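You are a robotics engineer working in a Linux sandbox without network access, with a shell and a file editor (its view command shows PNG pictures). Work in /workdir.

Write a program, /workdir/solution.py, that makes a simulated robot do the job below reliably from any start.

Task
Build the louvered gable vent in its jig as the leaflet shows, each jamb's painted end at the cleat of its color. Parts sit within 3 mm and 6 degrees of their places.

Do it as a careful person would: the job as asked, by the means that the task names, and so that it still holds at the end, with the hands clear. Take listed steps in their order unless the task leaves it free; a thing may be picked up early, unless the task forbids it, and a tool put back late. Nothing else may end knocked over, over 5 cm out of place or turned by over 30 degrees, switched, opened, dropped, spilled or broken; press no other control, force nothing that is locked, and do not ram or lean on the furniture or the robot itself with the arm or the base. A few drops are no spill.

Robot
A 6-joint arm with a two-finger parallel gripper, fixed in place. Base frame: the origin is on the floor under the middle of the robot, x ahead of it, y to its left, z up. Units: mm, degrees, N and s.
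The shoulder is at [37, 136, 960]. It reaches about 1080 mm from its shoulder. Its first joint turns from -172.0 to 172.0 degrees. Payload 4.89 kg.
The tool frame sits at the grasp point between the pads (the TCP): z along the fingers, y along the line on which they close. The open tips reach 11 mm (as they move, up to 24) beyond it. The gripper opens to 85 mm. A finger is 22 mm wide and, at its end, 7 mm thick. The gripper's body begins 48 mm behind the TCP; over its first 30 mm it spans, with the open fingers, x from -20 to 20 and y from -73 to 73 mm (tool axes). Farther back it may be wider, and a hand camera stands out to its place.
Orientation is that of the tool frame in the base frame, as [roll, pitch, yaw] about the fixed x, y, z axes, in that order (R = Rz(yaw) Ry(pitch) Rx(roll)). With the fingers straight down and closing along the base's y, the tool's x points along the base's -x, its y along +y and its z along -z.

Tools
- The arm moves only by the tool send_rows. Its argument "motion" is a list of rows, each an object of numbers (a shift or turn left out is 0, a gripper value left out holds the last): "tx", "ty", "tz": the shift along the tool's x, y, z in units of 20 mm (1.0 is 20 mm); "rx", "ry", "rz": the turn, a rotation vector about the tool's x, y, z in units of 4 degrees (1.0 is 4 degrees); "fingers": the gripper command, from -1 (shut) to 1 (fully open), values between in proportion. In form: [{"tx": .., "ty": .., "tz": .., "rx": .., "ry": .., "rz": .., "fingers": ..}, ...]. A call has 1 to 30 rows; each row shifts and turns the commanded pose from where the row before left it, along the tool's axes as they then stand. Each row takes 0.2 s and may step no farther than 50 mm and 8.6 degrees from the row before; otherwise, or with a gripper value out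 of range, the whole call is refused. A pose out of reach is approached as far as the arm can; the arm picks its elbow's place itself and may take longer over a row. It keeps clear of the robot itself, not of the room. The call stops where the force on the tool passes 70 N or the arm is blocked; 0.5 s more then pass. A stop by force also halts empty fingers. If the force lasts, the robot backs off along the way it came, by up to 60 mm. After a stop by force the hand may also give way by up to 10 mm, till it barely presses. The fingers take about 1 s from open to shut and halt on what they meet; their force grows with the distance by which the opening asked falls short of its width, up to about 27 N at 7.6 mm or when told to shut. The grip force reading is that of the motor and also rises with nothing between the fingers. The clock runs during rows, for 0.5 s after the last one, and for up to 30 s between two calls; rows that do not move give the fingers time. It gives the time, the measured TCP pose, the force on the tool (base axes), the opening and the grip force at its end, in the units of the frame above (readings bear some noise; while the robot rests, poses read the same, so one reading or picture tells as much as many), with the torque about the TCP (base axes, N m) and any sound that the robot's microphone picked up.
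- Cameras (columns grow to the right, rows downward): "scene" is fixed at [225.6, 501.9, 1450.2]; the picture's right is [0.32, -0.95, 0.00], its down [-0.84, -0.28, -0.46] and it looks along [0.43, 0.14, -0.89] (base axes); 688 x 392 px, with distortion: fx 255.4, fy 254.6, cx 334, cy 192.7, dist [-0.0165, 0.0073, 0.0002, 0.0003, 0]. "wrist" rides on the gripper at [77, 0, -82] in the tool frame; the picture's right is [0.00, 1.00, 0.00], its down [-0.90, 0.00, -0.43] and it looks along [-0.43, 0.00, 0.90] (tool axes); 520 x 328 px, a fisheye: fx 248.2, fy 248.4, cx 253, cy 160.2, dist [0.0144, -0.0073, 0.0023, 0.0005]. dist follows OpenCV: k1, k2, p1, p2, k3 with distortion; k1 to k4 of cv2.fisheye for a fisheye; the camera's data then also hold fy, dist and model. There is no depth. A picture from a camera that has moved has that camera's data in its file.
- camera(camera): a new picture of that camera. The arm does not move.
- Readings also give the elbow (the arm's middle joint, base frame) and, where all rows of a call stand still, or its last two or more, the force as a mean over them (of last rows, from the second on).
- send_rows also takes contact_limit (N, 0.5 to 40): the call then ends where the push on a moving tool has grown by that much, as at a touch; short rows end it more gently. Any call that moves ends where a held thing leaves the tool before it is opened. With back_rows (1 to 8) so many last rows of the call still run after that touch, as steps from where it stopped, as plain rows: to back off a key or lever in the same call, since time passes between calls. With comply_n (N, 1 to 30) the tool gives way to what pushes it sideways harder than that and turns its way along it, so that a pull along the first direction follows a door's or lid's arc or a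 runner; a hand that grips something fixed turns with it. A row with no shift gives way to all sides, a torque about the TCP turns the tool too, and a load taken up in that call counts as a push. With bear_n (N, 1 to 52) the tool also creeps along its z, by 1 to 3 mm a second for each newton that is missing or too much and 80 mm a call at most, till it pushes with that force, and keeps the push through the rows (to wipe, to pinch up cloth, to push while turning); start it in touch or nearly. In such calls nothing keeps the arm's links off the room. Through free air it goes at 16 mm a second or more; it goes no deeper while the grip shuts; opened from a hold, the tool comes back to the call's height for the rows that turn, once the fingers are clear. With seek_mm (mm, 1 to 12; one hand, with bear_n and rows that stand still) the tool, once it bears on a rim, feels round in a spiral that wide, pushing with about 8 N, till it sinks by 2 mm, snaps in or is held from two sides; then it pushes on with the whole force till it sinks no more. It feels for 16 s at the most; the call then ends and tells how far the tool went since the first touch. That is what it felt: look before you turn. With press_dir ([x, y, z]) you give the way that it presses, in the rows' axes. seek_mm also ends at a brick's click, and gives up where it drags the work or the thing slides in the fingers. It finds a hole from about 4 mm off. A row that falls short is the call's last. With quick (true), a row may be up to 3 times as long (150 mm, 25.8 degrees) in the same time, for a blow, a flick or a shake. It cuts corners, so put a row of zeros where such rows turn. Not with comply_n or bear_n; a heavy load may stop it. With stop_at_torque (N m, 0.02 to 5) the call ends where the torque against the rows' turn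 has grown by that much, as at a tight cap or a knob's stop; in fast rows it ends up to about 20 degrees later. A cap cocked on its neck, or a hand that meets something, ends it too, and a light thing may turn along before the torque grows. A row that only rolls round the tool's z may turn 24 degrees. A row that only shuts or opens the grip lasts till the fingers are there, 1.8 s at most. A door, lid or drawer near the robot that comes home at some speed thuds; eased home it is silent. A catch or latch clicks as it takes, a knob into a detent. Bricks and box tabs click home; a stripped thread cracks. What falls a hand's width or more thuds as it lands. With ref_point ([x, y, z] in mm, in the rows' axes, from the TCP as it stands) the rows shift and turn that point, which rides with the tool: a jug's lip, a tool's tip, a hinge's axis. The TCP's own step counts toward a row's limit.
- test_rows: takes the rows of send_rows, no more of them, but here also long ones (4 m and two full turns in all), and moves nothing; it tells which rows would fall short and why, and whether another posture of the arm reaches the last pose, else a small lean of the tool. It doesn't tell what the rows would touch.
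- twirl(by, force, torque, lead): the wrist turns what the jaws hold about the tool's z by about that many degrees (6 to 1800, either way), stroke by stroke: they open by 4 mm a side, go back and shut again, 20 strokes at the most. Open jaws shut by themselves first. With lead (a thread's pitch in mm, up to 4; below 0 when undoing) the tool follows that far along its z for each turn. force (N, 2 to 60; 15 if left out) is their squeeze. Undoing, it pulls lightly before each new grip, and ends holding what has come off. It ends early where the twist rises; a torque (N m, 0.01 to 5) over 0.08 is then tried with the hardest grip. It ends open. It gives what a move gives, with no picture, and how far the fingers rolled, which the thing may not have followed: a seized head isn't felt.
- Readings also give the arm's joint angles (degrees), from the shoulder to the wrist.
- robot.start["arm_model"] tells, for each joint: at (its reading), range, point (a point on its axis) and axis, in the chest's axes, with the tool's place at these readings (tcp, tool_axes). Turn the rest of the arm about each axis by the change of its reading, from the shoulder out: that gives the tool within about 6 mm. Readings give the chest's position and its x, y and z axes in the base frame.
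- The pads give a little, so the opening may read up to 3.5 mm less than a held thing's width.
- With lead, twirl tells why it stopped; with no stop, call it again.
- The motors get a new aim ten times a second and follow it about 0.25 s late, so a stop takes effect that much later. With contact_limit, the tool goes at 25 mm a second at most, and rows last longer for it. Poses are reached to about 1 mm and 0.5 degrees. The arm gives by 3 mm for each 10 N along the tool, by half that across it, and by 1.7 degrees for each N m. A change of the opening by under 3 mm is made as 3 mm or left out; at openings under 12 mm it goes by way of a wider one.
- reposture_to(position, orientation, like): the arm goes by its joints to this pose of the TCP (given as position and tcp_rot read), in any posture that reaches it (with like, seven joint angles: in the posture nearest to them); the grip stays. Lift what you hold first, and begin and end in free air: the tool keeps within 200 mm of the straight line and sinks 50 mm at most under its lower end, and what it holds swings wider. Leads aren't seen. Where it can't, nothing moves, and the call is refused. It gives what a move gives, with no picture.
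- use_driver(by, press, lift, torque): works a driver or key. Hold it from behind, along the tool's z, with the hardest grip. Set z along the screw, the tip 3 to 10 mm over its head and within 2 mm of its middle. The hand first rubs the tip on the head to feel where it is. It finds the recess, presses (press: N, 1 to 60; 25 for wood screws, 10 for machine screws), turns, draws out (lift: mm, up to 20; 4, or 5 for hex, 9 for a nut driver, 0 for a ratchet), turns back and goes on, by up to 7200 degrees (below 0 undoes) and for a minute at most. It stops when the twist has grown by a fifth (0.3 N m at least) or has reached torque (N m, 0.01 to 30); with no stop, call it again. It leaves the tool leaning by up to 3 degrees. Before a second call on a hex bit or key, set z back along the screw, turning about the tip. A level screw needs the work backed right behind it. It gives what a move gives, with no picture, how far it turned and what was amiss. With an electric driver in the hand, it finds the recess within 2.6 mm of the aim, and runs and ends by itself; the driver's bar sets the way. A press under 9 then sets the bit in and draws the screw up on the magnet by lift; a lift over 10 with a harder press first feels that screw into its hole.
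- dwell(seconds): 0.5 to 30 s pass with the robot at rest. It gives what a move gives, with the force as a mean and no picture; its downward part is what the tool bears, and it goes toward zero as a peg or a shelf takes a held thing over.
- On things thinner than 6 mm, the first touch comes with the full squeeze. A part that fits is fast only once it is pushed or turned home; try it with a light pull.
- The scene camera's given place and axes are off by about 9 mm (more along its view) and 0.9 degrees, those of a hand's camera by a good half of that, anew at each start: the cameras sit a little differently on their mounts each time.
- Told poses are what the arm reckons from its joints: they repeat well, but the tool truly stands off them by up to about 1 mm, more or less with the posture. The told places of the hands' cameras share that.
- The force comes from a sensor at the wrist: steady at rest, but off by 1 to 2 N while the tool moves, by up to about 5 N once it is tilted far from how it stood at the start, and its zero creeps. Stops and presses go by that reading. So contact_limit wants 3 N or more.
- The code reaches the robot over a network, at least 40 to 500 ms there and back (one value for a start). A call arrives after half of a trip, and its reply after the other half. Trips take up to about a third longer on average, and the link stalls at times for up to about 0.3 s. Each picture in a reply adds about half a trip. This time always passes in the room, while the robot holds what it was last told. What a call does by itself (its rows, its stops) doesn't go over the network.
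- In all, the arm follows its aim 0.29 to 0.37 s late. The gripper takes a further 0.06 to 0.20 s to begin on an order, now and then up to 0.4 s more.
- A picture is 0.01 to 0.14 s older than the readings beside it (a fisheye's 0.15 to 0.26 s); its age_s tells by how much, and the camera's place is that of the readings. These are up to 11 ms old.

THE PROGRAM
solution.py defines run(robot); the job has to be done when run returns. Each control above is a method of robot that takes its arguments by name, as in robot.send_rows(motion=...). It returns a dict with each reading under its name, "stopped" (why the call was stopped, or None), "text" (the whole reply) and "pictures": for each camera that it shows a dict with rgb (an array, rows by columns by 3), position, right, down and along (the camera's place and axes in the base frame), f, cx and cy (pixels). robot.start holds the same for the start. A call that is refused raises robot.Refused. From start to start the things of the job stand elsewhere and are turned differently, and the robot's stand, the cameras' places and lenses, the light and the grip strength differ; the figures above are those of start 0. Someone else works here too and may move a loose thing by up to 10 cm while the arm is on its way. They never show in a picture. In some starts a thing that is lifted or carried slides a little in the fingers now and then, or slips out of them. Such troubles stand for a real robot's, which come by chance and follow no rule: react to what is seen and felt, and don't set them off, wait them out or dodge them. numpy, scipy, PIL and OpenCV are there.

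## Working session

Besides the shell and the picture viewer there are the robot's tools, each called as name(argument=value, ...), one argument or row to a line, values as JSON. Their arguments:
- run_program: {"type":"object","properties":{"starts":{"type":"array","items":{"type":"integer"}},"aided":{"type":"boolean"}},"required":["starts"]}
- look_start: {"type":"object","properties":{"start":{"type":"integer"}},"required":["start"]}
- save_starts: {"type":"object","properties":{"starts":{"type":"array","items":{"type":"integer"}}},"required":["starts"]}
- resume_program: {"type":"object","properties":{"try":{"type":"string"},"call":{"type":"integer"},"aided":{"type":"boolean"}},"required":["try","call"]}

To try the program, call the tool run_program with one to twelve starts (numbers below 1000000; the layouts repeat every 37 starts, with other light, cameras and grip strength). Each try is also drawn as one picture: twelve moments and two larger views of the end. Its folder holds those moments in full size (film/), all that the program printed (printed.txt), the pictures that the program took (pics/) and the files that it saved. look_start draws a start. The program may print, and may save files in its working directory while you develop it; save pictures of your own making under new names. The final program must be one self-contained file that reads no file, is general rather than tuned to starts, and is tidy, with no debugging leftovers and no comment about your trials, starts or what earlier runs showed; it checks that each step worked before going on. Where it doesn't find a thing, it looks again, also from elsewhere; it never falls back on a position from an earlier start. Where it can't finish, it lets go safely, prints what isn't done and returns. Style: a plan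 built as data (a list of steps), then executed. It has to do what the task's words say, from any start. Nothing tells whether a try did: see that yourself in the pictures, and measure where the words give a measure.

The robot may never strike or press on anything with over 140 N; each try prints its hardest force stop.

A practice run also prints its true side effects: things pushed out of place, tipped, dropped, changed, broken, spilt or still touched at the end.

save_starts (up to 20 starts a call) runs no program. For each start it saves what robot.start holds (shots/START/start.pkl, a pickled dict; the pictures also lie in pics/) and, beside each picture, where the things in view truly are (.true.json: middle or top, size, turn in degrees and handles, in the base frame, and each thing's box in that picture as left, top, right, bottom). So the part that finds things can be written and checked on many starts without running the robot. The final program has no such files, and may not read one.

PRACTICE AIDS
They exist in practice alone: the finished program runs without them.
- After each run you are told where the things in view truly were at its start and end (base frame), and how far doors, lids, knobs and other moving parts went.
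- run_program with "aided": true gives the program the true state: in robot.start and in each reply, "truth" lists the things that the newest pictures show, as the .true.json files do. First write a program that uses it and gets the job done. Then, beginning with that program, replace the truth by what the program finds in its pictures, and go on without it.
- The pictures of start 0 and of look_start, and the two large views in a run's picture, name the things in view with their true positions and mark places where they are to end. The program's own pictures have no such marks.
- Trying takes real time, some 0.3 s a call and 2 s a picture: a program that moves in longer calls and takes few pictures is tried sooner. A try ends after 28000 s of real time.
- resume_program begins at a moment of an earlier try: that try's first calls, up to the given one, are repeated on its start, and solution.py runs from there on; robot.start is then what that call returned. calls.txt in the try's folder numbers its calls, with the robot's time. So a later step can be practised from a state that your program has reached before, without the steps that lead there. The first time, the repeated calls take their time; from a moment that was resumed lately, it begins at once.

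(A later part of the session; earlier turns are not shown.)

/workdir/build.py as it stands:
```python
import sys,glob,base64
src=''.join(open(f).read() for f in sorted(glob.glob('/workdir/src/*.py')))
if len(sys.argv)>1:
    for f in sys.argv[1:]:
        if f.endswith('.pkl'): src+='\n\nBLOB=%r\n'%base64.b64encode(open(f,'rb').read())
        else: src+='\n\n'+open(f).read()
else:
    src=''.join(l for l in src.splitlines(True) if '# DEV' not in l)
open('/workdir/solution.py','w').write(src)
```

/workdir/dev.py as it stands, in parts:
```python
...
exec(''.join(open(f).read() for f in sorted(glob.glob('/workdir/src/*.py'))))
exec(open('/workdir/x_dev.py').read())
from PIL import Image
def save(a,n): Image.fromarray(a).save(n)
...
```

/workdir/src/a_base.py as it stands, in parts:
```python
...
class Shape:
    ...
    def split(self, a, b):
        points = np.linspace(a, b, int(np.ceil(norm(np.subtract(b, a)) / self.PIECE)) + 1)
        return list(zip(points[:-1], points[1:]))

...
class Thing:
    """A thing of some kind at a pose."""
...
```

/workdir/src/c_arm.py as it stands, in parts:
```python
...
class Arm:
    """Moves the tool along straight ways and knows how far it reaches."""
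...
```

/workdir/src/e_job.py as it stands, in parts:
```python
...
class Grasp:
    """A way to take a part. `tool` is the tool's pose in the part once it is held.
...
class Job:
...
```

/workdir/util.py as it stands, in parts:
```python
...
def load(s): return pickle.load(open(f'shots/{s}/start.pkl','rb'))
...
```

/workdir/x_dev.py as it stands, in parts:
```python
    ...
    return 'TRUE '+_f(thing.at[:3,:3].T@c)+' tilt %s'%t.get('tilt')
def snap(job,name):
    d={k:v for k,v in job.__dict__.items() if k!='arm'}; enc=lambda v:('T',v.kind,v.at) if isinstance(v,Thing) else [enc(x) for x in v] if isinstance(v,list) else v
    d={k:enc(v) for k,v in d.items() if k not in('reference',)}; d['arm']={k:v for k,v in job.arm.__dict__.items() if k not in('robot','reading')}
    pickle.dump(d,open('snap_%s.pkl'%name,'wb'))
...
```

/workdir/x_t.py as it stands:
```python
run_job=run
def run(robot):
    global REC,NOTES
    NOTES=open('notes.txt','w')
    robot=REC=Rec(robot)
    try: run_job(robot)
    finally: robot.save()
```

```bash
cd /workdir && python - <<'EOF'
p='x_dev.py'; s=open(p).read()
a=s.index('def snap(')
s=s[:a]+'''def _enc(v):
    if isinstance(v,Thing): return ('T',v.kind,v.at)
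    if isinstance(v,Grasp): return ('G',v.tool,v.width,v.askew,v.cost)
    if isinstance(v,(list,tuple)): return [_enc(x) for x in v]
    return v
def _dec(v):
    if isinstance(v,tuple): return Thing(*v[1:]) if v[0]=='T' else Grasp(*v[1:])
    return [_dec(x) for x in v] if isinstance(v,list) else v
def snap(job,name):
    d={k:_enc(v) for k,v in job.__dict__.items() if k!='arm'}; d['arm']={k:v for k,v in job.arm.__dict__.items() if k not in('robot','reading')}
    pickle.dump(d,open('snap_%s.pkl'%name,'wb'))
def restore(robot,blob):
    d=pickle.loads(base64.b64decode(blob))
    job=Job.__new__(Job); arm=job.arm=Arm.__new__(Arm); arm.__dict__.update(d.pop('arm')); arm.robot=robot
    job.__dict__.update({k:_dec(v) for k,v in d.items()})
    arm.reading=robot.dwell(seconds=.5)
    return job
'''
open(p,'w').write(s)
EOF
for s in 90 96 91; do cat runs/020_start$s/notes.txt; echo; done; python build.py x_dev.py x_t.py; ls runs/020_start96/pics | tail -8
```

```text
bearings 1.71 9 ((5.48 -0.09 -9.81) (0.07 -0.30 0.05)) (440.8 669.0 752.3)
pick red jamb 4.00 (0.00 0.00 0.00) 0.91 #27
   end 2.05 True
   lifted 0.78 0.74 17.9
    touch 4.98 (-0.60 -0.70 1.30)
 settle -0.02 (-0.30 -0.50 0.30)
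 check (0.82 34.8) ((-0.44 -0.31 0.03) (-0.01 -0.02 -0.04)) jig 0.73 (0.08 -0.91 0.48) TRUE (0.28 -0.26 -0.35) tilt 0 #37
   bring 2 0.51
   lower -0.53 (-0.40 -0.60 1.70)
    touch 3.51 (-0.40 -0.30 0.60)
   pat -0.50 (0.00 -0.20 0.30)
 placed (0.87 58.9) (-101.0 -0.21 28.0) TRUE (0.14 0.46 -0.52) tilt 0 #53

bearings 1.72 9 ((-5.67 -2.89 -4.61) (0.63 0.39 -0.56)) (381.6 623.2 752.2)
pick red jamb 4.00 (0.00 0.00 0.00) 0.80 #27
   end 1.04 True
   lifted 0.90 0.40 18.0
TROUBLE the arm stopped in row 5: the held thing left the tool; the commanded pose is now the measured one #34 0.00

bearings 1.57 9 ((-0.31 3.30 -6.26) (0.13 0.06 -0.52)) (564.6 387.5 751.8)
pick red jamb 4.00 (0.00 0.00 0.00) 0.79 #27
   end 0.72 True
   lifted 0.74 0.53 18.0
    touch 5.38 (0.40 -0.20 -0.30)
 settle 0.28 (0.70 -0.10 0.20)
 check (0.66 37.5) ((0.82 0.71 0.03) (-0.07 0.00 -0.12)) jig 0.77 (-0.14 0.59 0.62) TRUE (0.34 -1.72 0.04) tilt 0 #37
   bring 0 0.47
   lower -0.63 (0.00 0.90 0.40)
    touch 2.91 (0.30 0.10 1.10)
   pat -1.09 (0.60 -0.20 1.20)
 placed (0.68 76.7) (-101.0 -0.18 28.0) TRUE (0.96 -1.52 0.06) tilt 0 #49

039_wrist.json
039_wrist.png
042_wrist.json
042_wrist.png
044_wrist.json
044_wrist.png
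045_scene.json
045_scene.png
```

```bash
cd /workdir && cat > calls.py <<'EOF'
from dev import *
run=sys.argv[1]; a,b=map(int,sys.argv[2:4])
L=pickle.load(open(f'runs/{run}/log.pkl','rb'))
for i in range(a,min(b+1,len(L))):
    n,k,o=L[i]
    if 'position' in o: print(i,n,len(k.get('motion',[])),{x:v for x,v in k.items() if x!='motion'},o['time'],o['position'],o['tcp_rot'],o['force'],o['finger_gap'],(o['stopped'] or '')[:45])
    else: print(i,n,k)
EOF
python calls.py 020_start96 28 38; python - <<'EOF'
import pickle,numpy as np
L=pickle.load(open('/workdir/runs/020_start96/log.pkl','rb'))
for r in L[34][1]['motion']: print({k:round(v,2) for k,v in r.items()})
EOF
```

```text
28 send_rows 4 {} 107.6 [198.4, 650.7, 830.4] [-180.0, 0.0, -122.5] [-0.5, -0.5, 0.8] 31.7 
29 send_rows 8 {'contact_limit': 6} 109.9 [198.7, 651.2, 796.6] [180.0, 0.0, -123.0] [-0.7, -0.5, 0.6] 31.7 
30 send_rows 2 {} 111.3 [198.7, 651.1, 796.7] [180.0, 0.0, -123.0] [-0.5, -0.5, 0.6] 18.0 
31 camera {'camera': 'wrist'}
32 send_rows 7 {} 113.5 [198.6, 650.8, 826.9] [180.0, -0.1, -123.0] [-0.5, -0.4, -0.9] 18.0 
33 camera {'camera': 'wrist'}
34 send_rows 15 {} 115.0 [207.8, 649.3, 924.3] [179.9, 0.1, -123.4] [-0.7, -0.2, 0.3] 0.0 stopped in row 5: the held thing left the too
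35 camera {'camera': 'wrist'}
36 camera {'camera': 'scene'}
37 send_rows 2 {} 116.6 [207.9, 649.3, 924.4] [-180.0, 0.2, -123.5] [-0.9, -0.2, 0.3] 7.9 
38 send_rows 6 {} 118.5 [207.7, 649.4, 969.2] [-180.0, 0.1, -123.5] [-0.7, -0.1, -0.4] 7.9 
{'tx': -0.0, 'ty': -0.0, 'tz': -1.22, 'rx': 0.0, 'ry': 0.0, 'rz': 0.0}
{'tx': -0.0, 'ty': -0.0, 'tz': -1.22, 'rx': 0.0, 'ry': 0.0, 'rz': 0.0}
{'tx': -0.0, 'ty': -0.0, 'tz': -1.22, 'rx': 0.0, 'ry': 0.0, 'rz': 0.0}
{'tx': -0.0, 'ty': -0.0, 'tz': -1.22, 'rx': 0.0, 'ry': 0.0, 'rz': 0.0}
{'tx': -0.52, 'ty': -1.16, 'tz': 0.0, 'rx': -0.01, 'ry': 0.0, 'rz': 0.28}
{'tx': -0.54, 'ty': -1.15, 'tz': 0.0, 'rx': -0.01, 'ry': 0.0, 'rz': 0.28}
{'tx': -0.56, 'ty': -1.14, 'tz': 0.0, 'rx': -0.01, 'ry': 0.0, 'rz': 0.28}
{'tx': -0.58, 'ty': -1.13, 'tz': 0.0, 'rx': -0.01, 'ry': 0.0, 'rz': 0.28}
{'tx': -0.6, 'ty': -1.12, 'tz': 0.0, 'rx': -0.01, 'ry': 0.0, 'rz': 0.28}
{'tx': -0.0, 'ty': -0.0, 'tz': 0.86, 'rx': 0.0, 'ry': -0.0, 'rz': 0.0}
{'tx': -0.0, 'ty': -0.0, 'tz': 0.86, 'rx': -0.0, 'ry': 0.0, 'rz': 0.0}
{'tx': -0.0, 'ty': -0.0, 'tz': 0.86, 'rx': 0.0, 'ry': -0.0, 'rz': -0.0}
{'tx': -0.0, 'ty': -0.0, 'tz': 0.86, 'rx': 0.0, 'ry': 0.0, 'rz': -0.0}
{'tx': 0.0, 'ty': 0.0, 'tz': 0.0, 'rx': -0.0, 'ry': -0.0, 'rz': 0.0}
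{'tx': 0.0, 'ty': 0.0, 'tz': 0.0, 'rx': -0.0, 'ry': -0.0, 'rz': 0.0}
```

run_program(
  starts=[90,96,91,98,99,101,102,103],
  aided=true,
)

```text
start 90: the program ran to its end; ended at 609 s after 309 calls; force stops 0; side effects: none; picture: runs/021_start90/film.png
truly, at the start (base frame, mm): red tipped jamb middle [333.0, 777.0, 773.0], turned -39.0 degrees; blue tipped jamb middle [546.0, 493.0, 773.0], turned -45.0 degrees; louver slat middle [623.0, 371.0, 772.0], turned -42.0 degrees; louver slat middle [653.0, 406.0, 772.0], turned -42.0 degrees; louver slat middle [684.0, 440.0, 772.0], turned -42.0 degrees; louver slat middle [714.0, 475.0, 772.0], turned -42.0 degrees; thick frame rail middle [745.0, 509.0, 771.0], turned -42.0 degrees; thick frame rail middle [775.0, 543.0, 771.0], turned -42.0 degrees; face frame middle [169.0, 866.0, 747.0], turned -120.0 degrees; red test cap middle [853.0, 145.0, 752.0], turned -130.0 degrees; slat stand middle [699.0, 457.0, 751.0], turned -42.0 degrees
truly, at the end (base frame, mm): red tipped jamb middle [363.0, 734.0, 785.0], turned -40.0 degrees; blue tipped jamb middle [517.0, 603.0, 785.0], turned -40.0 degrees; louver slat middle [405.0, 627.0, 781.0], turned -40.0 degrees; louver slat middle [428.0, 654.0, 781.0], turned -40.0 degrees; louver slat middle [452.0, 681.0, 781.0], turned -40.0 degrees; louver slat middle [475.0, 709.0, 781.0], turned -40.0 degrees; thick frame rail middle [380.0, 599.0, 783.0], turned -40.0 degrees; thick frame rail middle [500.0, 739.0, 783.0], turned -40.0 degrees; face frame middle [441.0, 668.0, 815.0], turned 140.0 degrees; slat stand middle [699.0, 457.0, 751.0], turned -42.0 degrees
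rail at the bare ends: the arm stopped in row 5: the held thing left the tool; the commanded pose is now the measured one
face frame: the arm stopped in row 6: the held thing left the tool; the commanded pose is now the measured one
The vent is built.

start 96: the program ran to its end; ended at 587 s after 310 calls; force stops 0; side effects: none; picture: runs/021_start96/film.png
truly, at the start (base frame, mm): red tipped jamb middle [215.0, 675.0, 773.0], turned -33.0 degrees; blue tipped jamb middle [597.0, 671.0, 773.0], turned -128.0 degrees; louver slat middle [478.0, 351.0, 772.0], turned -43.0 degrees; louver slat middle [509.0, 385.0, 772.0], turned -43.0 degrees; louver slat middle [540.0, 418.0, 772.0], turned -43.0 degrees; louver slat middle [571.0, 452.0, 772.0], turned -43.0 degrees; thick frame rail middle [602.0, 486.0, 771.0], turned -43.0 degrees; thick frame rail middle [633.0, 520.0, 771.0], turned -43.0 degrees; face frame middle [120.0, 829.0, 747.0], turned -38.0 degrees
truly, at the end (base frame, mm): red tipped jamb middle [302.0, 685.0, 785.0], turned -38.0 degrees; blue tipped jamb middle [461.0, 559.0, 785.0], turned -38.0 degrees; louver slat middle [347.0, 580.0, 781.0], turned -38.0 degrees; louver slat middle [370.0, 607.0, 781.0], turned -38.0 degrees; louver slat middle [391.0, 636.0, 781.0], turned -38.0 degrees; louver slat middle [414.0, 664.0, 781.0], turned -38.0 degrees; thick frame rail middle [324.0, 551.0, 783.0], turned -38.0 degrees; thick frame rail middle [438.0, 695.0, 783.0], turned -38.0 degrees; face frame middle [381.0, 622.0, 815.0], turned -38.0 degrees; slat stand middle [555.0, 435.0, 751.0], turned -43.0 degrees
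The vent is built.

start 91: the program ran to its end; ended at 660 s after 306 calls; force stops 0; side effects: none; picture: runs/021_start91/film.png
truly, at the start (base frame, mm): red tipped jamb middle [483.0, 537.0, 773.0], turned -47.0 degrees; blue tipped jamb middle [732.0, 305.0, 773.0], turned -43.0 degrees; louver slat middle [672.0, 68.0, 772.0], turned -65.0 degrees; louver slat middle [713.0, 88.0, 772.0], turned -65.0 degrees; louver slat middle [755.0, 107.0, 772.0], turned -65.0 degrees; louver slat middle [797.0, 126.0, 772.0], turned -65.0 degrees; thick frame rail middle [839.0, 146.0, 771.0], turned -65.0 degrees; thick frame rail middle [880.0, 165.0, 771.0], turned -65.0 degrees; face frame middle [356.0, 654.0, 747.0], turned -146.0 degrees; slat stand middle [776.0, 117.0, 751.0], turned -65.0 degrees
truly, at the end (base frame, mm): red tipped jamb middle [501.0, 465.0, 785.0], turned -50.0 degrees; blue tipped jamb middle [631.0, 309.0, 785.0], turned -50.0 degrees; louver slat middle [524.0, 352.0, 781.0], turned -50.0 degrees; louver slat middle [551.0, 375.0, 781.0], turned -50.0 degrees; louver slat middle [797.0, 126.0, 772.0], turned -65.0 degrees; thick frame rail middle [495.0, 328.0, 783.0], turned -50.0 degrees; thick frame rail middle [636.0, 446.0, 783.0], turned -50.0 degrees; face frame middle [356.0, 654.0, 747.0], turned -146.0 degrees; slat stand middle [776.0, 117.0, 751.0], turned -65.0 degrees
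first slat: the slat is not home
second slat: the slat is not home
second slat: the slat found nothing to rest on
second slat: the slat found nothing to rest on
second slat: the slat found nothing to rest on
second slat: the slat found nothing to rest on
second slat: the slat found nothing to rest on
second slat: the slat found nothing to rest on
Stopped: given up after 7 attempts.
Not done: second slat, third slat, fourth slat, face frame.

start 98: the program ran to its end; ended at 712 s after 349 calls; force stops 0; side effects: none; picture: runs/021_start98/film.png
truly, at the start (base frame, mm): red tipped jamb middle [396.0, 690.0, 773.0], turned -37.0 degrees; blue tipped jamb middle [557.0, 372.0, 773.0], turned -64.0 degrees; louver slat middle [625.0, 188.0, 772.0], turned -40.0 degrees; louver slat middle [654.0, 224.0, 772.0], turned -40.0 degrees; louver slat middle [683.0, 259.0, 772.0], turned -40.0 degrees; louver slat middle [713.0, 295.0, 772.0], turned -40.0 degrees; thick frame rail middle [796.0, 433.0, 765.0], turned 147.0 degrees; thick frame rail middle [771.0, 365.0, 771.0], turned -40.0 degrees; face frame middle [229.0, 781.0, 747.0], turned -41.0 degrees; slat stand middle [698.0, 277.0, 751.0], turned -40.0 degrees
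truly, at the end (base frame, mm): red tipped jamb middle [394.0, 606.0, 785.0], turned -43.0 degrees; blue tipped jamb middle [541.0, 468.0, 785.0], turned -43.0 degrees; louver slat middle [431.0, 497.0, 781.0], turned -43.0 degrees; louver slat middle [455.0, 523.0, 781.0], turned -43.0 degrees; louver slat middle [480.0, 549.0, 781.0], turned -43.0 degrees; louver slat middle [504.0, 576.0, 781.0], turned -43.0 degrees; thick frame rail middle [531.0, 604.0, 783.0], turned 137.0 degrees; thick frame rail middle [405.0, 470.0, 783.0], turned -43.0 degrees; face frame middle [469.0, 537.0, 815.0], turned -43.0 degrees; slat stand middle [696.0, 275.0, 751.0], turned -40.0 degrees
red tipped jamb: the red jamb does not go down
rail at the bare ends: the arm stopped in row 8: the held thing left the tool; the commanded pose is now the measured one
rail at the bare ends: the rail is no longer where it was
The vent is built.

start 99: the program ran to its end; ended at 852 s after 427 calls; force stops 0; side effects: none; picture: runs/021_start99/film.png
truly, at the start (base frame, mm): red tipped jamb middle [489.0, 622.0, 773.0], turned -58.0 degrees; blue tipped jamb middle [877.0, 465.0, 773.0], turned 49.0 degrees; louver slat middle [679.0, 242.0, 772.0], turned -49.0 degrees; louver slat middle [714.0, 272.0, 772.0], turned -49.0 degrees; louver slat middle [749.0, 302.0, 772.0], turned -49.0 degrees; louver slat middle [784.0, 332.0, 772.0], turned -49.0 degrees; thick frame rail middle [819.0, 362.0, 771.0], turned -49.0 degrees; thick frame rail middle [854.0, 392.0, 771.0], turned -49.0 degrees; face frame middle [372.0, 766.0, 747.0], turned -51.0 degrees
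truly, at the end (base frame, mm): red tipped jamb middle [530.0, 574.0, 794.0], turned -51.0 degrees; blue tipped jamb middle [664.0, 422.0, 794.0], turned -50.0 degrees; louver slat middle [555.0, 463.0, 794.0], turned -49.0 degrees; louver slat middle [610.0, 509.0, 788.0], turned -49.0 degrees; louver slat middle [630.0, 526.0, 817.0], turned -50.0 degrees; louver slat middle [783.0, 332.0, 772.0], turned -49.0 degrees; thick frame rail middle [526.0, 439.0, 799.0], turned -49.0 degrees; thick frame rail middle [668.0, 556.0, 784.0], turned -49.0 degrees; face frame middle [372.0, 766.0, 747.0], turned -51.0 degrees; slat stand middle [766.0, 317.0, 751.0], turned -49.0 degrees
blue tipped jamb: the blue jamb does not go down
second slat: the slat is not home
second slat: the slat is not home
second slat: the fingers met something on their way to the slat
second slat: the slat is not home
second slat: the fingers met something on their way to the slat
second slat: the slat does not lean into its grooves
second slat: the slat missed a groove
Stopped: given up after 7 attempts.
Not done: second slat, third slat, fourth slat, face frame.

start 101: the program ran to its end; ended at 603 s after 305 calls; force stops 0; side effects: none; picture: runs/021_start101/film.png
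truly, at the start (base frame, mm): red tipped jamb middle [356.0, 788.0, 773.0], turned -38.0 degrees; blue tipped jamb middle [612.0, 570.0, 773.0], turned -48.0 degrees; louver slat middle [594.0, 334.0, 772.0], turned -47.0 degrees; louver slat middle [628.0, 366.0, 772.0], turned -47.0 degrees; louver slat middle [662.0, 397.0, 772.0], turned -47.0 degrees; louver slat middle [695.0, 428.0, 772.0], turned -47.0 degrees; thick frame rail middle [729.0, 460.0, 771.0], turned -47.0 degrees; thick frame rail middle [763.0, 491.0, 771.0], turned -47.0 degrees; face frame middle [167.0, 824.0, 747.0], turned -33.0 degrees; slat stand middle [679.0, 413.0, 751.0], turned -47.0 degrees
truly, at the end (base frame, mm): red tipped jamb middle [371.0, 699.0, 785.0], turned -39.0 degrees; blue tipped jamb middle [529.0, 573.0, 785.0], turned -39.0 degrees; louver slat middle [415.0, 594.0, 781.0], turned -39.0 degrees; louver slat middle [438.0, 622.0, 781.0], turned -39.0 degrees; louver slat middle [460.0, 650.0, 781.0], turned -39.0 degrees; louver slat middle [484.0, 678.0, 781.0], turned -39.0 degrees; thick frame rail middle [507.0, 709.0, 783.0], turned -39.0 degrees; face frame middle [450.0, 635.0, 815.0], turned -38.0 degrees; slat stand middle [679.0, 413.0, 751.0], turned -47.0 degrees
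The vent is built.

start 102: the program ran to its end; ended at 717 s after 316 calls; force stops 0; side effects: none; picture: runs/021_start102/film.png
truly, at the start (base frame, mm): red tipped jamb middle [452.0, 718.0, 773.0], turned -42.0 degrees; blue tipped jamb middle [641.0, 488.0, 773.0], turned -47.0 degrees; louver slat middle [654.0, 254.0, 772.0], turned -52.0 degrees; louver slat middle [690.0, 282.0, 772.0], turned -52.0 degrees; louver slat middle [726.0, 311.0, 772.0], turned -52.0 degrees; louver slat middle [762.0, 340.0, 772.0], turned -52.0 degrees; thick frame rail middle [798.0, 368.0, 771.0], turned -52.0 degrees; thick frame rail middle [834.0, 397.0, 771.0], turned -52.0 degrees; face frame middle [329.0, 867.0, 747.0], turned 35.0 degrees
truly, at the end (base frame, mm): red tipped jamb middle [452.0, 656.0, 785.0], turned -46.0 degrees; blue tipped jamb middle [594.0, 511.0, 785.0], turned -46.0 degrees; louver slat middle [484.0, 545.0, 781.0], turned -46.0 degrees; louver slat middle [509.0, 571.0, 781.0], turned -46.0 degrees; louver slat middle [535.0, 596.0, 781.0], turned -46.0 degrees; louver slat middle [561.0, 621.0, 781.0], turned -46.0 degrees; thick frame rail middle [457.0, 519.0, 783.0], turned -46.0 degrees; thick frame rail middle [588.0, 648.0, 783.0], turned -46.0 degrees; face frame middle [523.0, 583.0, 815.0], turned -45.0 degrees; slat stand middle [744.0, 325.0, 751.0], turned -52.0 degrees
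third slat: the slat slid too far in the fingers
third slat: the slat slid too far in the fingers
The vent is built.

start 103: the program ran to its end; ended at 640 s after 297 calls; force stops 0; side effects: none; picture: runs/021_start103/film.png
truly, at the start (base frame, mm): red tipped jamb middle [412.0, 670.0, 773.0], turned -31.0 degrees; blue tipped jamb middle [648.0, 424.0, 773.0], turned -43.0 degrees; louver slat middle [688.0, 205.0, 772.0], turned -30.0 degrees; louver slat middle [711.0, 245.0, 772.0], turned -30.0 degrees; louver slat middle [734.0, 285.0, 772.0], turned -30.0 degrees; louver slat middle [756.0, 325.0, 772.0], turned -30.0 degrees; thick frame rail middle [779.0, 365.0, 771.0], turned -30.0 degrees; thick frame rail middle [827.0, 482.0, 765.0], turned -34.0 degrees; face frame middle [251.0, 770.0, 747.0], turned 51.0 degrees
truly, at the end (base frame, mm): red tipped jamb middle [433.0, 586.0, 785.0], turned -40.0 degrees; blue tipped jamb middle [588.0, 456.0, 785.0], turned -40.0 degrees; louver slat middle [476.0, 479.0, 781.0], turned -40.0 degrees; louver slat middle [499.0, 506.0, 781.0], turned -40.0 degrees; louver slat middle [522.0, 534.0, 781.0], turned -40.0 degrees; louver slat middle [545.0, 562.0, 781.0], turned -40.0 degrees; thick frame rail middle [452.0, 450.0, 783.0], turned -40.0 degrees; thick frame rail middle [570.0, 591.0, 783.0], turned -40.0 degrees; face frame middle [511.0, 522.0, 815.0], turned -40.0 degrees; slat stand middle [745.0, 304.0, 751.0], turned -30.0 degrees
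The vent is built.
```

```bash
cd /workdir && grep -v "touch" runs/021_start91/notes.txt | cut -c1-170 | head -75
```

```text
bearings 1.59 9 ((-0.28 3.42 -6.27) (0.15 0.05 -0.51)) (564.7 387.4 751.9)
pick red jamb 4.00 (0.00 0.00 0.00) 0.76 #27
   end 0.72 True
   lifted 0.70 0.26 18.0
 settle 0.08 (-0.10 -0.70 2.00)
 check (0.66 38.0) ((1.38 0.45 0.05) (-0.06 0.01 -0.06)) jig 0.77 (-0.10 0.53 0.48) TRUE (0.42 -0.89 -0.05) tilt 0 #37
   bring 0 0.72
   lower -0.41 (-1.00 -1.30 4.70)
   pat -0.95 (0.40 -0.40 0.00)
 placed (0.74 70.0) (-101.3 -0.17 28.0) TRUE (1.58 -1.21 0.08) tilt 0 #49
pick blue jamb 4.00 (0.00 0.00 0.00) 0.89 #51
   end 0.71 True
   lifted 0.76 0.21 18.0
 settle -0.22 (0.30 0.20 0.00)
 check (0.79 46.3) ((0.20 -0.28 0.04) (-0.02 -0.01 -0.16)) jig 0.73 (0.15 -0.35 0.48) TRUE (0.80 -0.78 0.05) tilt 0 #61
   bring 0 0.47
   lower -0.46 (0.10 0.00 4.10)
   pat -0.80 (0.50 -0.40 0.40)
 placed (0.93 66.8) (101.4 -0.03 28.0) TRUE (0.91 -1.29 0.11) tilt 0 #73
pick rail 0.20 (0.00 0.00 0.00) 0.73 #75
   end 0.51 True
   lifted 0.90 1.16 14.8
 settle -0.89 (0.30 -0.30 0.50)
 check (0.51 16.6) ((-0.71 0.33 -0.01) (-0.02 -0.00 -0.13)) jig 0.64 (0.28 0.57 0.51) TRUE (0.53 0.26 0.14) tilt 0 #85
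   bring 1 0.22
   lower -0.16 (-0.30 -0.70 3.50)
   pat -1.31 (0.20 -0.20 0.20)
 placed (0.88 36.7) (-0.24 -92.4 31.0) TRUE (1.10 0.45 -0.17) tilt 0 #103
pick rail 0.20 (0.00 0.00 0.00) 0.88 #105
   end 0.51 True
   lifted 0.86 -2.64 14.8
 settle -0.49 (0.40 0.10 0.20)
 check (0.75 16.6) ((-0.84 0.14 -0.01) (-0.01 -0.00 -0.08)) jig 0.64 (-0.06 -0.02 0.32) TRUE (0.99 0.24 0.14) tilt 0 #115
   bring 2 0.34
   lower -0.13 (0.00 0.00 3.50)
   pat -1.10 (0.30 -0.10 0.60)
 placed (0.88 36.7) (-0.78 92.6 31.0) TRUE (1.37 0.98 0.11) tilt 0 #135
pick slat 0.20 (0.00 0.00 0.00) 0.73 #137
   end 0.31 True
   lifted 0.73 -1.18 8.00
 settle 2.72 (0.10 0.20 0.30)
 check (0.73 11.0) ((0.67 0.22 -0.01) (-0.01 -0.00 -0.03)) jig 0.68 (0.12 0.40 -0.02) TRUE (0.01 0.25 -0.24) tilt 0 #150
   bring 1 0.63
   pat -2.74 (2.60 0.50 3.10)
TROUBLE the slat is not home #166 0.00
pick slat 0.20 (0.00 0.00 0.00) 0.97 #173
   end 3.43 True
   lifted 0.92 -0.29 8.00
 settle -2.48 (0.70 0.20 0.40)
 check (0.91 11.0) ((-1.00 -0.57 0.00) (0.03 -0.00 -0.07)) jig 0.68 (0.40 -0.53 -0.11) TRUE (0.78 0.56 -0.23) tilt 0 #183
   bring 1 0.40
   pat -2.04 (1.30 1.50 2.60)
 placed (0.78 45.2) (0.58 -54.9 28.6) TRUE (0.30 0.94 0.46) tilt 36 #201
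pick slat 0.20 (0.00 0.00 0.00) 0.90 #204
   end 0.29 True
   lifted 0.99 -2.72 8.00
 settle -0.80 (0.80 -0.10 0.80)
 check (0.91 11.0) ((0.95 0.21 0.00) (-0.01 0.00 -0.15)) jig 0.62 (-0.47 0.67 -0.19) TRUE (-0.66 0.51 -0.54) tilt 0 #214
   bring 0 0.57
   pat -3.02 (1.40 0.80 3.10)
TROUBLE the slat is not home #228 0.00
pick slat 0.20 (0.00 0.00 0.00) 0.92 #235
   end 1.49 True
   lifted 0.88 1.08 8.00
 settle -4.04 (0.60 -0.30 -0.30)
TROUBLE the slat found nothing to rest on #244 8.00
 settle -3.95 (0.60 -0.50 2.80)
TROUBLE the slat found nothing to rest on #249 8.00
pick slat 0.20 (0.00 0.00 0.00) 0.98 #259
   lifted 0.86 0.45 8.00
 settle -4.09 (0.40 -0.50 2.20)
TROUBLE the slat found nothing to rest on #267 8.00
 settle -4.21 (0.20 -0.60 2.50)
TROUBLE the slat found nothing to rest on #273 8.00
 settle -4.41 (0.80 -0.50 2.70)
```

```bash
cd /workdir && cut -c1-170 runs/021_start99/notes.txt | head -80
```

```text
bearings 1.56 9 ((-3.35 -5.99 3.07) (0.27 -0.44 0.29)) (620.1 517.2 752.3)
pick red jamb 4.00 (0.00 0.00 0.00) 0.86 #27
   end 0.85 True
   lifted 0.87 0.45 18.0
    touch 5.21 (0.10 0.30 0.10)
 settle 0.21 (-0.40 0.00 0.30)
 check (0.84 33.7) ((0.85 0.18 0.06) (-0.06 0.02 0.07)) jig 0.86 (-0.30 0.38 0.64) TRUE (-0.37 -0.16 -0.40) tilt 0 #37
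   bring 0 0.57
   lower -0.63 (-0.10 0.60 0.10)
    touch 2.77 (0.00 0.60 1.10)
   pat -1.23 (0.30 0.50 0.80)
 placed (0.81 63.6) (-101.1 0.22 28.0) TRUE (0.33 0.17 -0.78) tilt 0 #49
pick blue jamb 10.0 (0.00 0.00 0.00) 0.89 #51
   end 1.01 True
   lifted 0.96 -0.08 18.0
    touch 3.94 (-1.20 0.30 1.00)
 settle -1.06 (-1.00 0.60 1.40)
 check (0.96 28.4) ((1.21 0.19 0.02) (-0.02 0.01 -0.03)) jig 0.83 (0.03 0.44 0.04) TRUE (0.04 -0.54 -0.93) tilt 0 #61
   bring 1 0.46
    touch 6.97 (-4.00 -1.60 2.90)
   lower 5.37 (-1.60 -0.20 0.10)
TROUBLE the blue jamb does not go down #68 18.0
    touch 4.70 (-0.20 0.90 1.50)
 settle -0.30 (-0.50 1.20 1.00)
 check (0.96 28.4) ((-0.05 0.19 0.04) (-0.02 0.01 0.02)) jig 0.78 (-0.04 -0.08 0.15) TRUE (-0.51 -0.34 -0.98) tilt 0 #75
   bring 1 0.49
   lower 0.01 (-2.30 -0.10 4.30)
    touch 2.73 (-0.10 0.10 1.10)
   pat -1.27 (-1.10 -0.20 4.40)
 placed (0.96 60.4) (101.1 0.08 28.0) TRUE (0.49 -0.51 -0.87) tilt 0 #89
pick rail 0.20 (0.00 0.00 0.00) 0.96 #91
   end 0.68 True
   lifted 0.92 -2.34 14.8
    touch 3.92 (0.00 0.20 0.50)
 settle -1.08 (0.10 0.50 1.10)
 check (0.97 15.7) ((0.89 -0.20 0.01) (0.01 -0.01 -0.13)) jig 0.84 (-0.30 0.31 -0.03) TRUE (0.37 -0.31 -0.94) tilt 0 #101
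   bring 3 0.32
   lower -0.03 (-0.70 -0.10 3.10)
   pat -1.47 (-0.70 -0.50 4.00)
 placed (0.94 36.6) (0.36 -91.8 31.0) TRUE (-0.10 0.66 -0.88) tilt 0 #122
pick rail 0.20 (0.00 0.00 0.00) 0.73 #124
   end 0.50 True
   lifted 0.86 -0.18 14.8
    touch 4.60 (0.60 0.50 0.30)
 settle -0.40 (0.10 1.00 0.70)
 check (0.84 15.7) ((-0.14 -0.04 0.01) (0.00 -0.00 -0.18)) jig 0.80 (-0.50 -0.08 -0.03) TRUE (1.85 0.15 -0.70) tilt 0 #134
   bring 1 0.14
   lower 0.23 (-0.30 0.30 2.80)
    touch 2.83 (-0.60 0.80 0.70)
   pat -1.17 (-0.50 0.40 4.20)
 placed (0.96 36.6) (0.98 92.7 31.0) TRUE (-0.44 -0.27 -0.40) tilt 0 #152
pick slat 0.20 (0.00 0.00 0.00) 1.00 #154
   end 0.69 True
   lifted 0.89 -0.62 7.90
    touch 4.58 (0.10 0.00 0.80)
 settle -0.42 (-0.10 0.40 0.80)
 check (0.69 15.9) ((0.01 -0.07 0.00) (0.01 -0.00 -0.09)) jig 0.90 (-0.60 -0.15 0.05) TRUE (0.27 0.07 -0.55) tilt 0 #164
   bring 0 0.79
   pat -2.28 (0.20 1.30 2.40)
 placed (0.84 45.1) (0.09 -55.1 29.2) TRUE (0.39 0.83 -0.42) tilt 36 #180
pick slat 0.20 (0.00 0.00 0.00) 0.90 #182
   end 0.78 True
   lifted 0.92 -10.8 7.90
    touch 4.14 (-0.30 0.50 0.20)
 settle -0.86 (-0.30 0.70 0.50)
 check (0.81 15.9) ((-0.73 0.06 0.01) (-0.00 -0.01 -0.08)) jig 0.90 (-0.17 0.03 0.18) TRUE (-0.31 0.22 -0.71) tilt 0 #192
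   bring 1 0.45
   pat -3.33 (-0.20 0.30 0.80)
TROUBLE the slat is not home #208 0.00
pick slat 12.2 (4.00 0.00 0.00) 0.90 #214
   end 2.00 True
   lifted 0.98 3.23 7.90
    touch 10.7 (-0.40 0.20 1.40)
 settle 5.57 (-1.20 -0.70 2.90)
 check (0.87 14.6) ((0.13 -0.15 -0.00) (0.01 0.00 -0.00)) jig 0.84 (-0.23 0.43 0.85) TRUE (0.27 -0.16 8.12) tilt 0 #227
   bring 2 0.51
    touch 8.18 (-0.20 0.40 0.70)
   pat 4.35 (0.00 0.40 0.20)
   pat -4.00 (0.00 0.60 0.50)
TROUBLE the slat is not home #247 0.00
```

```bash
cd /workdir && cat > stats.py <<'EOF'
import glob,sys,re,numpy as np
np.set_printoptions(precision=2,suppress=True,linewidth=200)
D={}
for f in sorted(sum((glob.glob(f'runs/{a}*/notes.txt') for a in sys.argv[1:]),[])):
    kind=None
    for l in open(f):
        w=l.split()
        if w[0]=='pick': kind='jamb' if w[2]=='jamb' else w[1]; D.setdefault(('near',kind),[]).append(float(w[-2]))
        if w[0] in('pat','settle','lower','end'): D.setdefault((w[0],kind),[]).append(float(w[1]))
        if w[0]=='bring': D.setdefault(('bring miss',''),[]).append(float(w[2])); D.setdefault(('bring n',''),[]).append(float(w[1]))
        if w[0]=='lifted': D.setdefault(('sunk',kind),[]).append(float(w[2])); D.setdefault(('gripshare',kind),[]).append(float(w[1]))
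        if w[0] in('check','placed') and 'TRUE' in l:
            v=[float(x) for x in l.split('TRUE (')[1].split(')')[0].split()]
            for a,x in zip('xy',v): D.setdefault((w[0]+' '+a,kind),[]).append(x)
for k in sorted(D): print('%-12s %-6s'%k,len(D[k]),np.percentile(D[k],[0,5,50,95,100]))
EOF
python stats.py 021; grep -B3 -A3 "slid too far" runs/021_start102/notes.txt | cut -c1-150;  grep -h -A12 "^pick frame" runs/021_start{90,96,98}/notes.txt | cut -c1-150
```

```text
bring miss          73 [0.14 0.3  0.54 0.8  1.1 ]
bring n             73 [0.  0.  1.  3.8 5. ]
check x      frame  6 [-0.15 -0.11  0.29  0.79  0.83]
check x      jamb   18 [-1.3  -1.18 -0.34  1.    2.11]
check x      rail   16 [-1.29 -1.2   0.25  1.51  1.85]
check x      slat   33 [-1.91 -1.81  0.01  0.83  1.19]
check y      frame  6 [-1.25 -1.15 -0.36  0.65  0.79]
check y      jamb   18 [-1.16 -0.93 -0.24  0.45  0.54]
check y      rail   16 [-0.73 -0.68 -0.24  0.84  1.33]
check y      slat   33 [-1.04 -0.74 -0.03  0.88  0.99]
end          jamb   16 [0.54 0.67 0.88 1.5  2.08]
end          rail   18 [0.46 0.49 0.62 0.8  0.82]
end          slat   33 [0.29 0.3  0.6  1.69 3.43]
gripshare    frame  6 [0.75 0.75 0.86 0.9  0.9 ]
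gripshare    jamb   16 [0.7  0.74 0.81 0.94 0.96]
gripshare    rail   18 [0.74 0.77 0.88 0.98 1.  ]
gripshare    slat   38 [0.61 0.7  0.88 0.98 0.99]
lower        frame  6 [-0.39 -0.27  0.33  1.    1.08]
lower        jamb   18 [-1.26 -1.06 -0.43  3.85  5.37]
lower        rail   16 [-0.64 -0.53 -0.17  0.24  0.29]
near         frame  7 [0.96 0.96 0.97 1.   1.  ]
near         jamb   16 [0.76 0.77 0.89 0.94 0.95]
near         rail   19 [0.29 0.69 0.85 0.96 0.97]
near         slat   40 [0.5  0.72 0.9  0.98 1.  ]
pat          frame  12 [-0.07 -0.06  0.68  1.32  1.33]
pat          jamb   16 [-1.27 -1.24 -0.25  0.06  0.52]
pat          rail   16 [-1.47 -1.35 -0.69 -0.01  0.12]
pat          slat   33 [-4.   -3.6  -1.72  0.58  4.35]
placed x     frame  6 [0.   0.   0.28 0.63 0.67]
placed x     jamb   16 [-0.86 -0.65  0.1   1.43  1.58]
placed x     rail   16 [-0.67 -0.62  0.35  1.6   2.28]
placed x     slat   26 [-0.92 -0.83  0.21  1.32  1.55]
placed y     frame  6 [-0.65 -0.65 -0.53  0.71  1.07]
placed y     jamb   16 [-1.3  -1.29 -0.24  0.18  0.23]
placed y     rail   16 [-0.73 -0.62  0.23  1.5   1.85]
placed y     slat   26 [-1.21 -0.92 -0.32  1.06  1.18]
settle       frame  6 [-0.44 -0.36  0.48  4.25  4.61]
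settle       jamb   18 [-1.06 -0.92 -0.01  0.52  0.74]
settle       rail   16 [-1.23 -1.12 -0.47  1.67  2.66]
settle       slat   39 [-4.41 -4.1  -0.63  7.96 15.7 ]
sunk         frame  6 [-0.58 -0.42  0.12  0.29  0.32]
sunk         jamb   16 [-0.16 -0.11  0.28  0.62  0.76]
sunk         rail   18 [-7.7  -4.27 -0.89  2.22  3.56]
sunk         slat   38 [-11.7   -7.84   0.39   8.98   9.59]
pick slat 0.20 (0.00 0.00 0.00) 0.88 #193
   end 0.29 True
   lifted 0.77 9.17 8.10
TROUBLE the slat slid too far in the fingers #201 21.6
pick slat 0.20 (0.00 0.00 0.00) 0.85 #207
   end 0.38 True
   lifted 0.73 9.59 8.10
TROUBLE the slat slid too far in the fingers #215 21.6
pick slat 0.20 (0.00 0.00 0.00) 0.83 #221
   end 0.36 True
   lifted 0.93 8.95 8.10
pick frame 0 (0.00 0.00 0.00) 0.96 #269
TROUBLE the arm stopped in row 6: the held thing left the tool; the commanded pose is now the measured one #274 0.00
pick frame 0 (0.00 0.00 0.00) 0.96 #280
   lifted 0.90 0.21 32.0
    touch 4.89 (-0.20 0.90 -0.50)
 settle -0.11 (0.50 0.40 -0.70)
 check (0.92 52.3) ((-0.20 0.78 -0.12) (-0.04 0.16 0.01)) jig 0.00 (0.10 -0.19 -0.22) TRUE (0.83 0.22 -0.22) tilt 0 #290
   bring 0 0.50
   lower 0.48 (0.00 0.10 -0.50)
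    touch 4.42 (-0.20 -0.30 0.30)
   pat 0.42 (0.20 -0.20 0.40)
    touch 4.32 (-0.40 0.00 0.60)
   pat 0.32 (0.30 -0.20 0.30)
 placed (0.96 146.6) (0.42 -0.00 63.6) TRUE (0.50 -0.65 -0.91) tilt 0 #306
--
pick frame 0 (0.00 0.00 0.00) 0.99 #272
   lifted 0.89 0.04 31.9
    touch 9.61 (-0.20 -0.40 0.40)
 settle 4.61 (-0.50 -0.80 1.70)
 check (0.85 57.5) ((-0.28 -0.49 0.27) (0.04 -0.16 -0.25)) jig 0.00 (-0.41 -0.12 0.32) TRUE (0.14 -1.25 -1.00) tilt 0 #285
   bring 3 0.55
   lower -0.39 (-0.50 -0.60 -0.90)
    touch 4.02 (0.20 -0.70 0.60)
   pat 0.02 (0.40 -0.40 0.70)
    touch 3.93 (-0.10 -0.30 1.20)
   pat -0.07 (0.10 -0.50 0.80)
 placed (0.93 144.6) (0.16 -0.62 63.6) TRUE (0.35 -0.65 -1.20) tilt 0 #307
--
pick frame 0 (0.00 0.00 0.00) 0.97 #316
   lifted 0.87 0.32 32.0
    touch 8.47 (-0.40 0.80 -1.30)
 settle 3.17 (0.00 1.10 -0.50)
 check (0.79 49.6) ((-0.64 0.26 0.02) (-0.01 0.09 -0.07)) jig 0.95 (0.87 1.81 -0.88) TRUE (0.44 -0.44 -0.31) tilt 0 #329
   bring 0 0.54
    touch 8.78 (-1.10 -0.10 -0.30)
   lower 1.08 (-1.10 0.40 -0.60)
    touch 5.31 (-0.80 -0.30 0.60)
   pat 1.31 (-0.70 -0.10 1.10)
    touch 5.33 (-0.10 -0.20 1.90)
   pat 1.33 (0.10 0.40 1.40)
 placed (0.92 112.7) (0.68 -0.28 63.6) TRUE (0.67 -0.38 -0.65) tilt 0 #346
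```

```bash
cd /workdir && grep -h -B4 -A4 "left the tool" runs/021_start98/notes.txt runs/021_start90/notes.txt | cut -c1-140; for c in "98 $(grep -h 'left the tool' runs/021_start98/notes.txt | sed 's/.*#//; s/ .*//')" $(grep -h 'left the tool' runs/021_start90/notes.txt | sed 's/.*#/90_/; s/ .*//'); do set -- $(echo $c | tr '_' ' '); python calls.py 021_start$1 $(($2-4)) $2; done; python - <<'EOF'
from dev import *
L=pickle.load(open('runs/021_start98/log.pkl','rb'))
i=[k for k,(n,_,o) in enumerate(L) if 'left the tool' in (o.get('stopped') or '')][0]
for j in (i-1,i+1,i+2):
    tr=L[j][2]['truth']; tr=tr['things'] if isinstance(tr,dict) else tr
    print([(t['centre'],t['yaw'],t.get('tilt')) for t in tr if 'rail' in t['name']])
a=L[i+1][2]['pictures']['wrist']['rgb']; b=L[i+2][2]['pictures']['scene']['rgb']
save(np.hstack([np.vstack([a,np.zeros((64,520,3),np.uint8)]),b]),'v/a.png')
EOF
```

```text
 placed (0.94 33.2) (-0.96 -92.8 31.0) TRUE (0.41 -0.02 -0.40) tilt 0 #119
pick rail 0.20 (0.00 0.00 0.00) 0.86 #121
   end 0.62 False
   lifted 0.97 -3.31 14.8
TROUBLE the arm stopped in row 8: the held thing left the tool; the commanded pose is now the measured one #128 0.00
pick rail 0.20 (0.00 0.00 0.00) 0.29 #134
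TROUBLE the rail is no longer where it was #134 85.1
survey (frame slat slat slat slat rail)
pick rail 0.20 (0.00 0.00 0.00) 0.85 #164
--
 placed (0.93 36.5) (-0.78 -91.8 31.0) TRUE (-0.38 -0.58 -0.31) tilt 0 #108
pick rail 0.20 (0.00 0.00 0.00) 0.83 #111
   end 0.70 True
   lifted 0.90 -2.34 14.8
TROUBLE the arm stopped in row 5: the held thing left the tool; the commanded pose is now the measured one #118 0.00
pick rail 0.20 (0.00 0.00 0.00) 0.83 #124
   end 0.67 True
   lifted 1.00 -7.70 14.8
    touch 4.71 (0.20 0.10 0.20)
--
    touch 3.37 (-0.20 0.10 -0.30)
   pat -0.75 (0.00 0.10 -0.20)
 placed (0.73 44.9) (-0.16 53.0 28.4) TRUE (1.02 -0.70 0.42) tilt 36 #266
pick frame 0 (0.00 0.00 0.00) 0.96 #269
TROUBLE the arm stopped in row 6: the held thing left the tool; the commanded pose is now the measured one #274 0.00
pick frame 0 (0.00 0.00 0.00) 0.96 #280
   lifted 0.90 0.21 32.0
    touch 4.89 (-0.20 0.90 -0.50)
 settle -0.11 (0.50 0.40 -0.70)
124 send_rows 2 {} 280.8 [813.5, 421.1, 789.5] [180.0, 0.1, -33.0] [-0.2, -0.1, 1.0] 14.8 
125 camera {'camera': 'wrist'}
126 send_rows 6 {} 282.9 [813.6, 421.1, 819.7] [180.0, 0.1, -33.0] [-0.3, -0.3, -0.4] 14.8 
127 camera {'camera': 'wrist'}
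128 send_rows 19 {} 285.2 [730.1, 451.3, 917.0] [-179.7, -0.1, -35.5] [-0.2, -0.3, 0.6] 0.0 stopped in row 8: the held thing left the too
114 send_rows 2 {} 263.8 [790.9, 529.9, 795.0] [-179.9, 0.1, -41.7] [-0.1, 0.0, -0.4] 14.8 
115 camera {'camera': 'wrist'}
116 send_rows 7 {} 266.0 [790.8, 529.9, 825.3] [-179.8, 0.1, -41.7] [-0.1, 0.4, -1.8] 14.8 
117 camera {'camera': 'wrist'}
118 send_rows 19 {} 267.8 [772.7, 536.0, 915.9] [-179.8, 0.1, -41.7] [0.4, -0.4, -0.4] 0.0 stopped in row 5: the held thing left the too
270 send_rows 6 {} 545.2 [115.1, 772.5, 800.2] [-179.9, -0.2, -29.6] [-0.1, -0.3, -0.3] 46.0 
271 send_rows 9 {'contact_limit': 6} 547.7 [115.0, 772.3, 764.2] [-179.9, -0.2, -29.6] [0.2, 0.3, -0.1] 46.0 
272 send_rows 2 {} 549.4 [115.0, 772.3, 764.5] [-179.9, -0.2, -29.6] [0.1, -0.3, -0.2] 32.0 
273 camera {'camera': 'wrist'}
274 send_rows 7 {} 551.1 [115.0, 772.3, 793.3] [-179.9, -0.2, -29.6] [-0.5, 0.0, -0.7] 0.0 stopped in row 6: the held thing left the too
[([796.0, 432.0, 795.0], 147.0, 0), ([404.0, 470.0, 783.0], -43.0, 0)]
[([779.0, 438.0, 765.0], 147.0, 0), ([404.0, 470.0, 783.0], -43.0, 0)]
[([779.0, 438.0, 765.0], 147.0, 0), ([404.0, 470.0, 783.0], -43.0, 0)]
```

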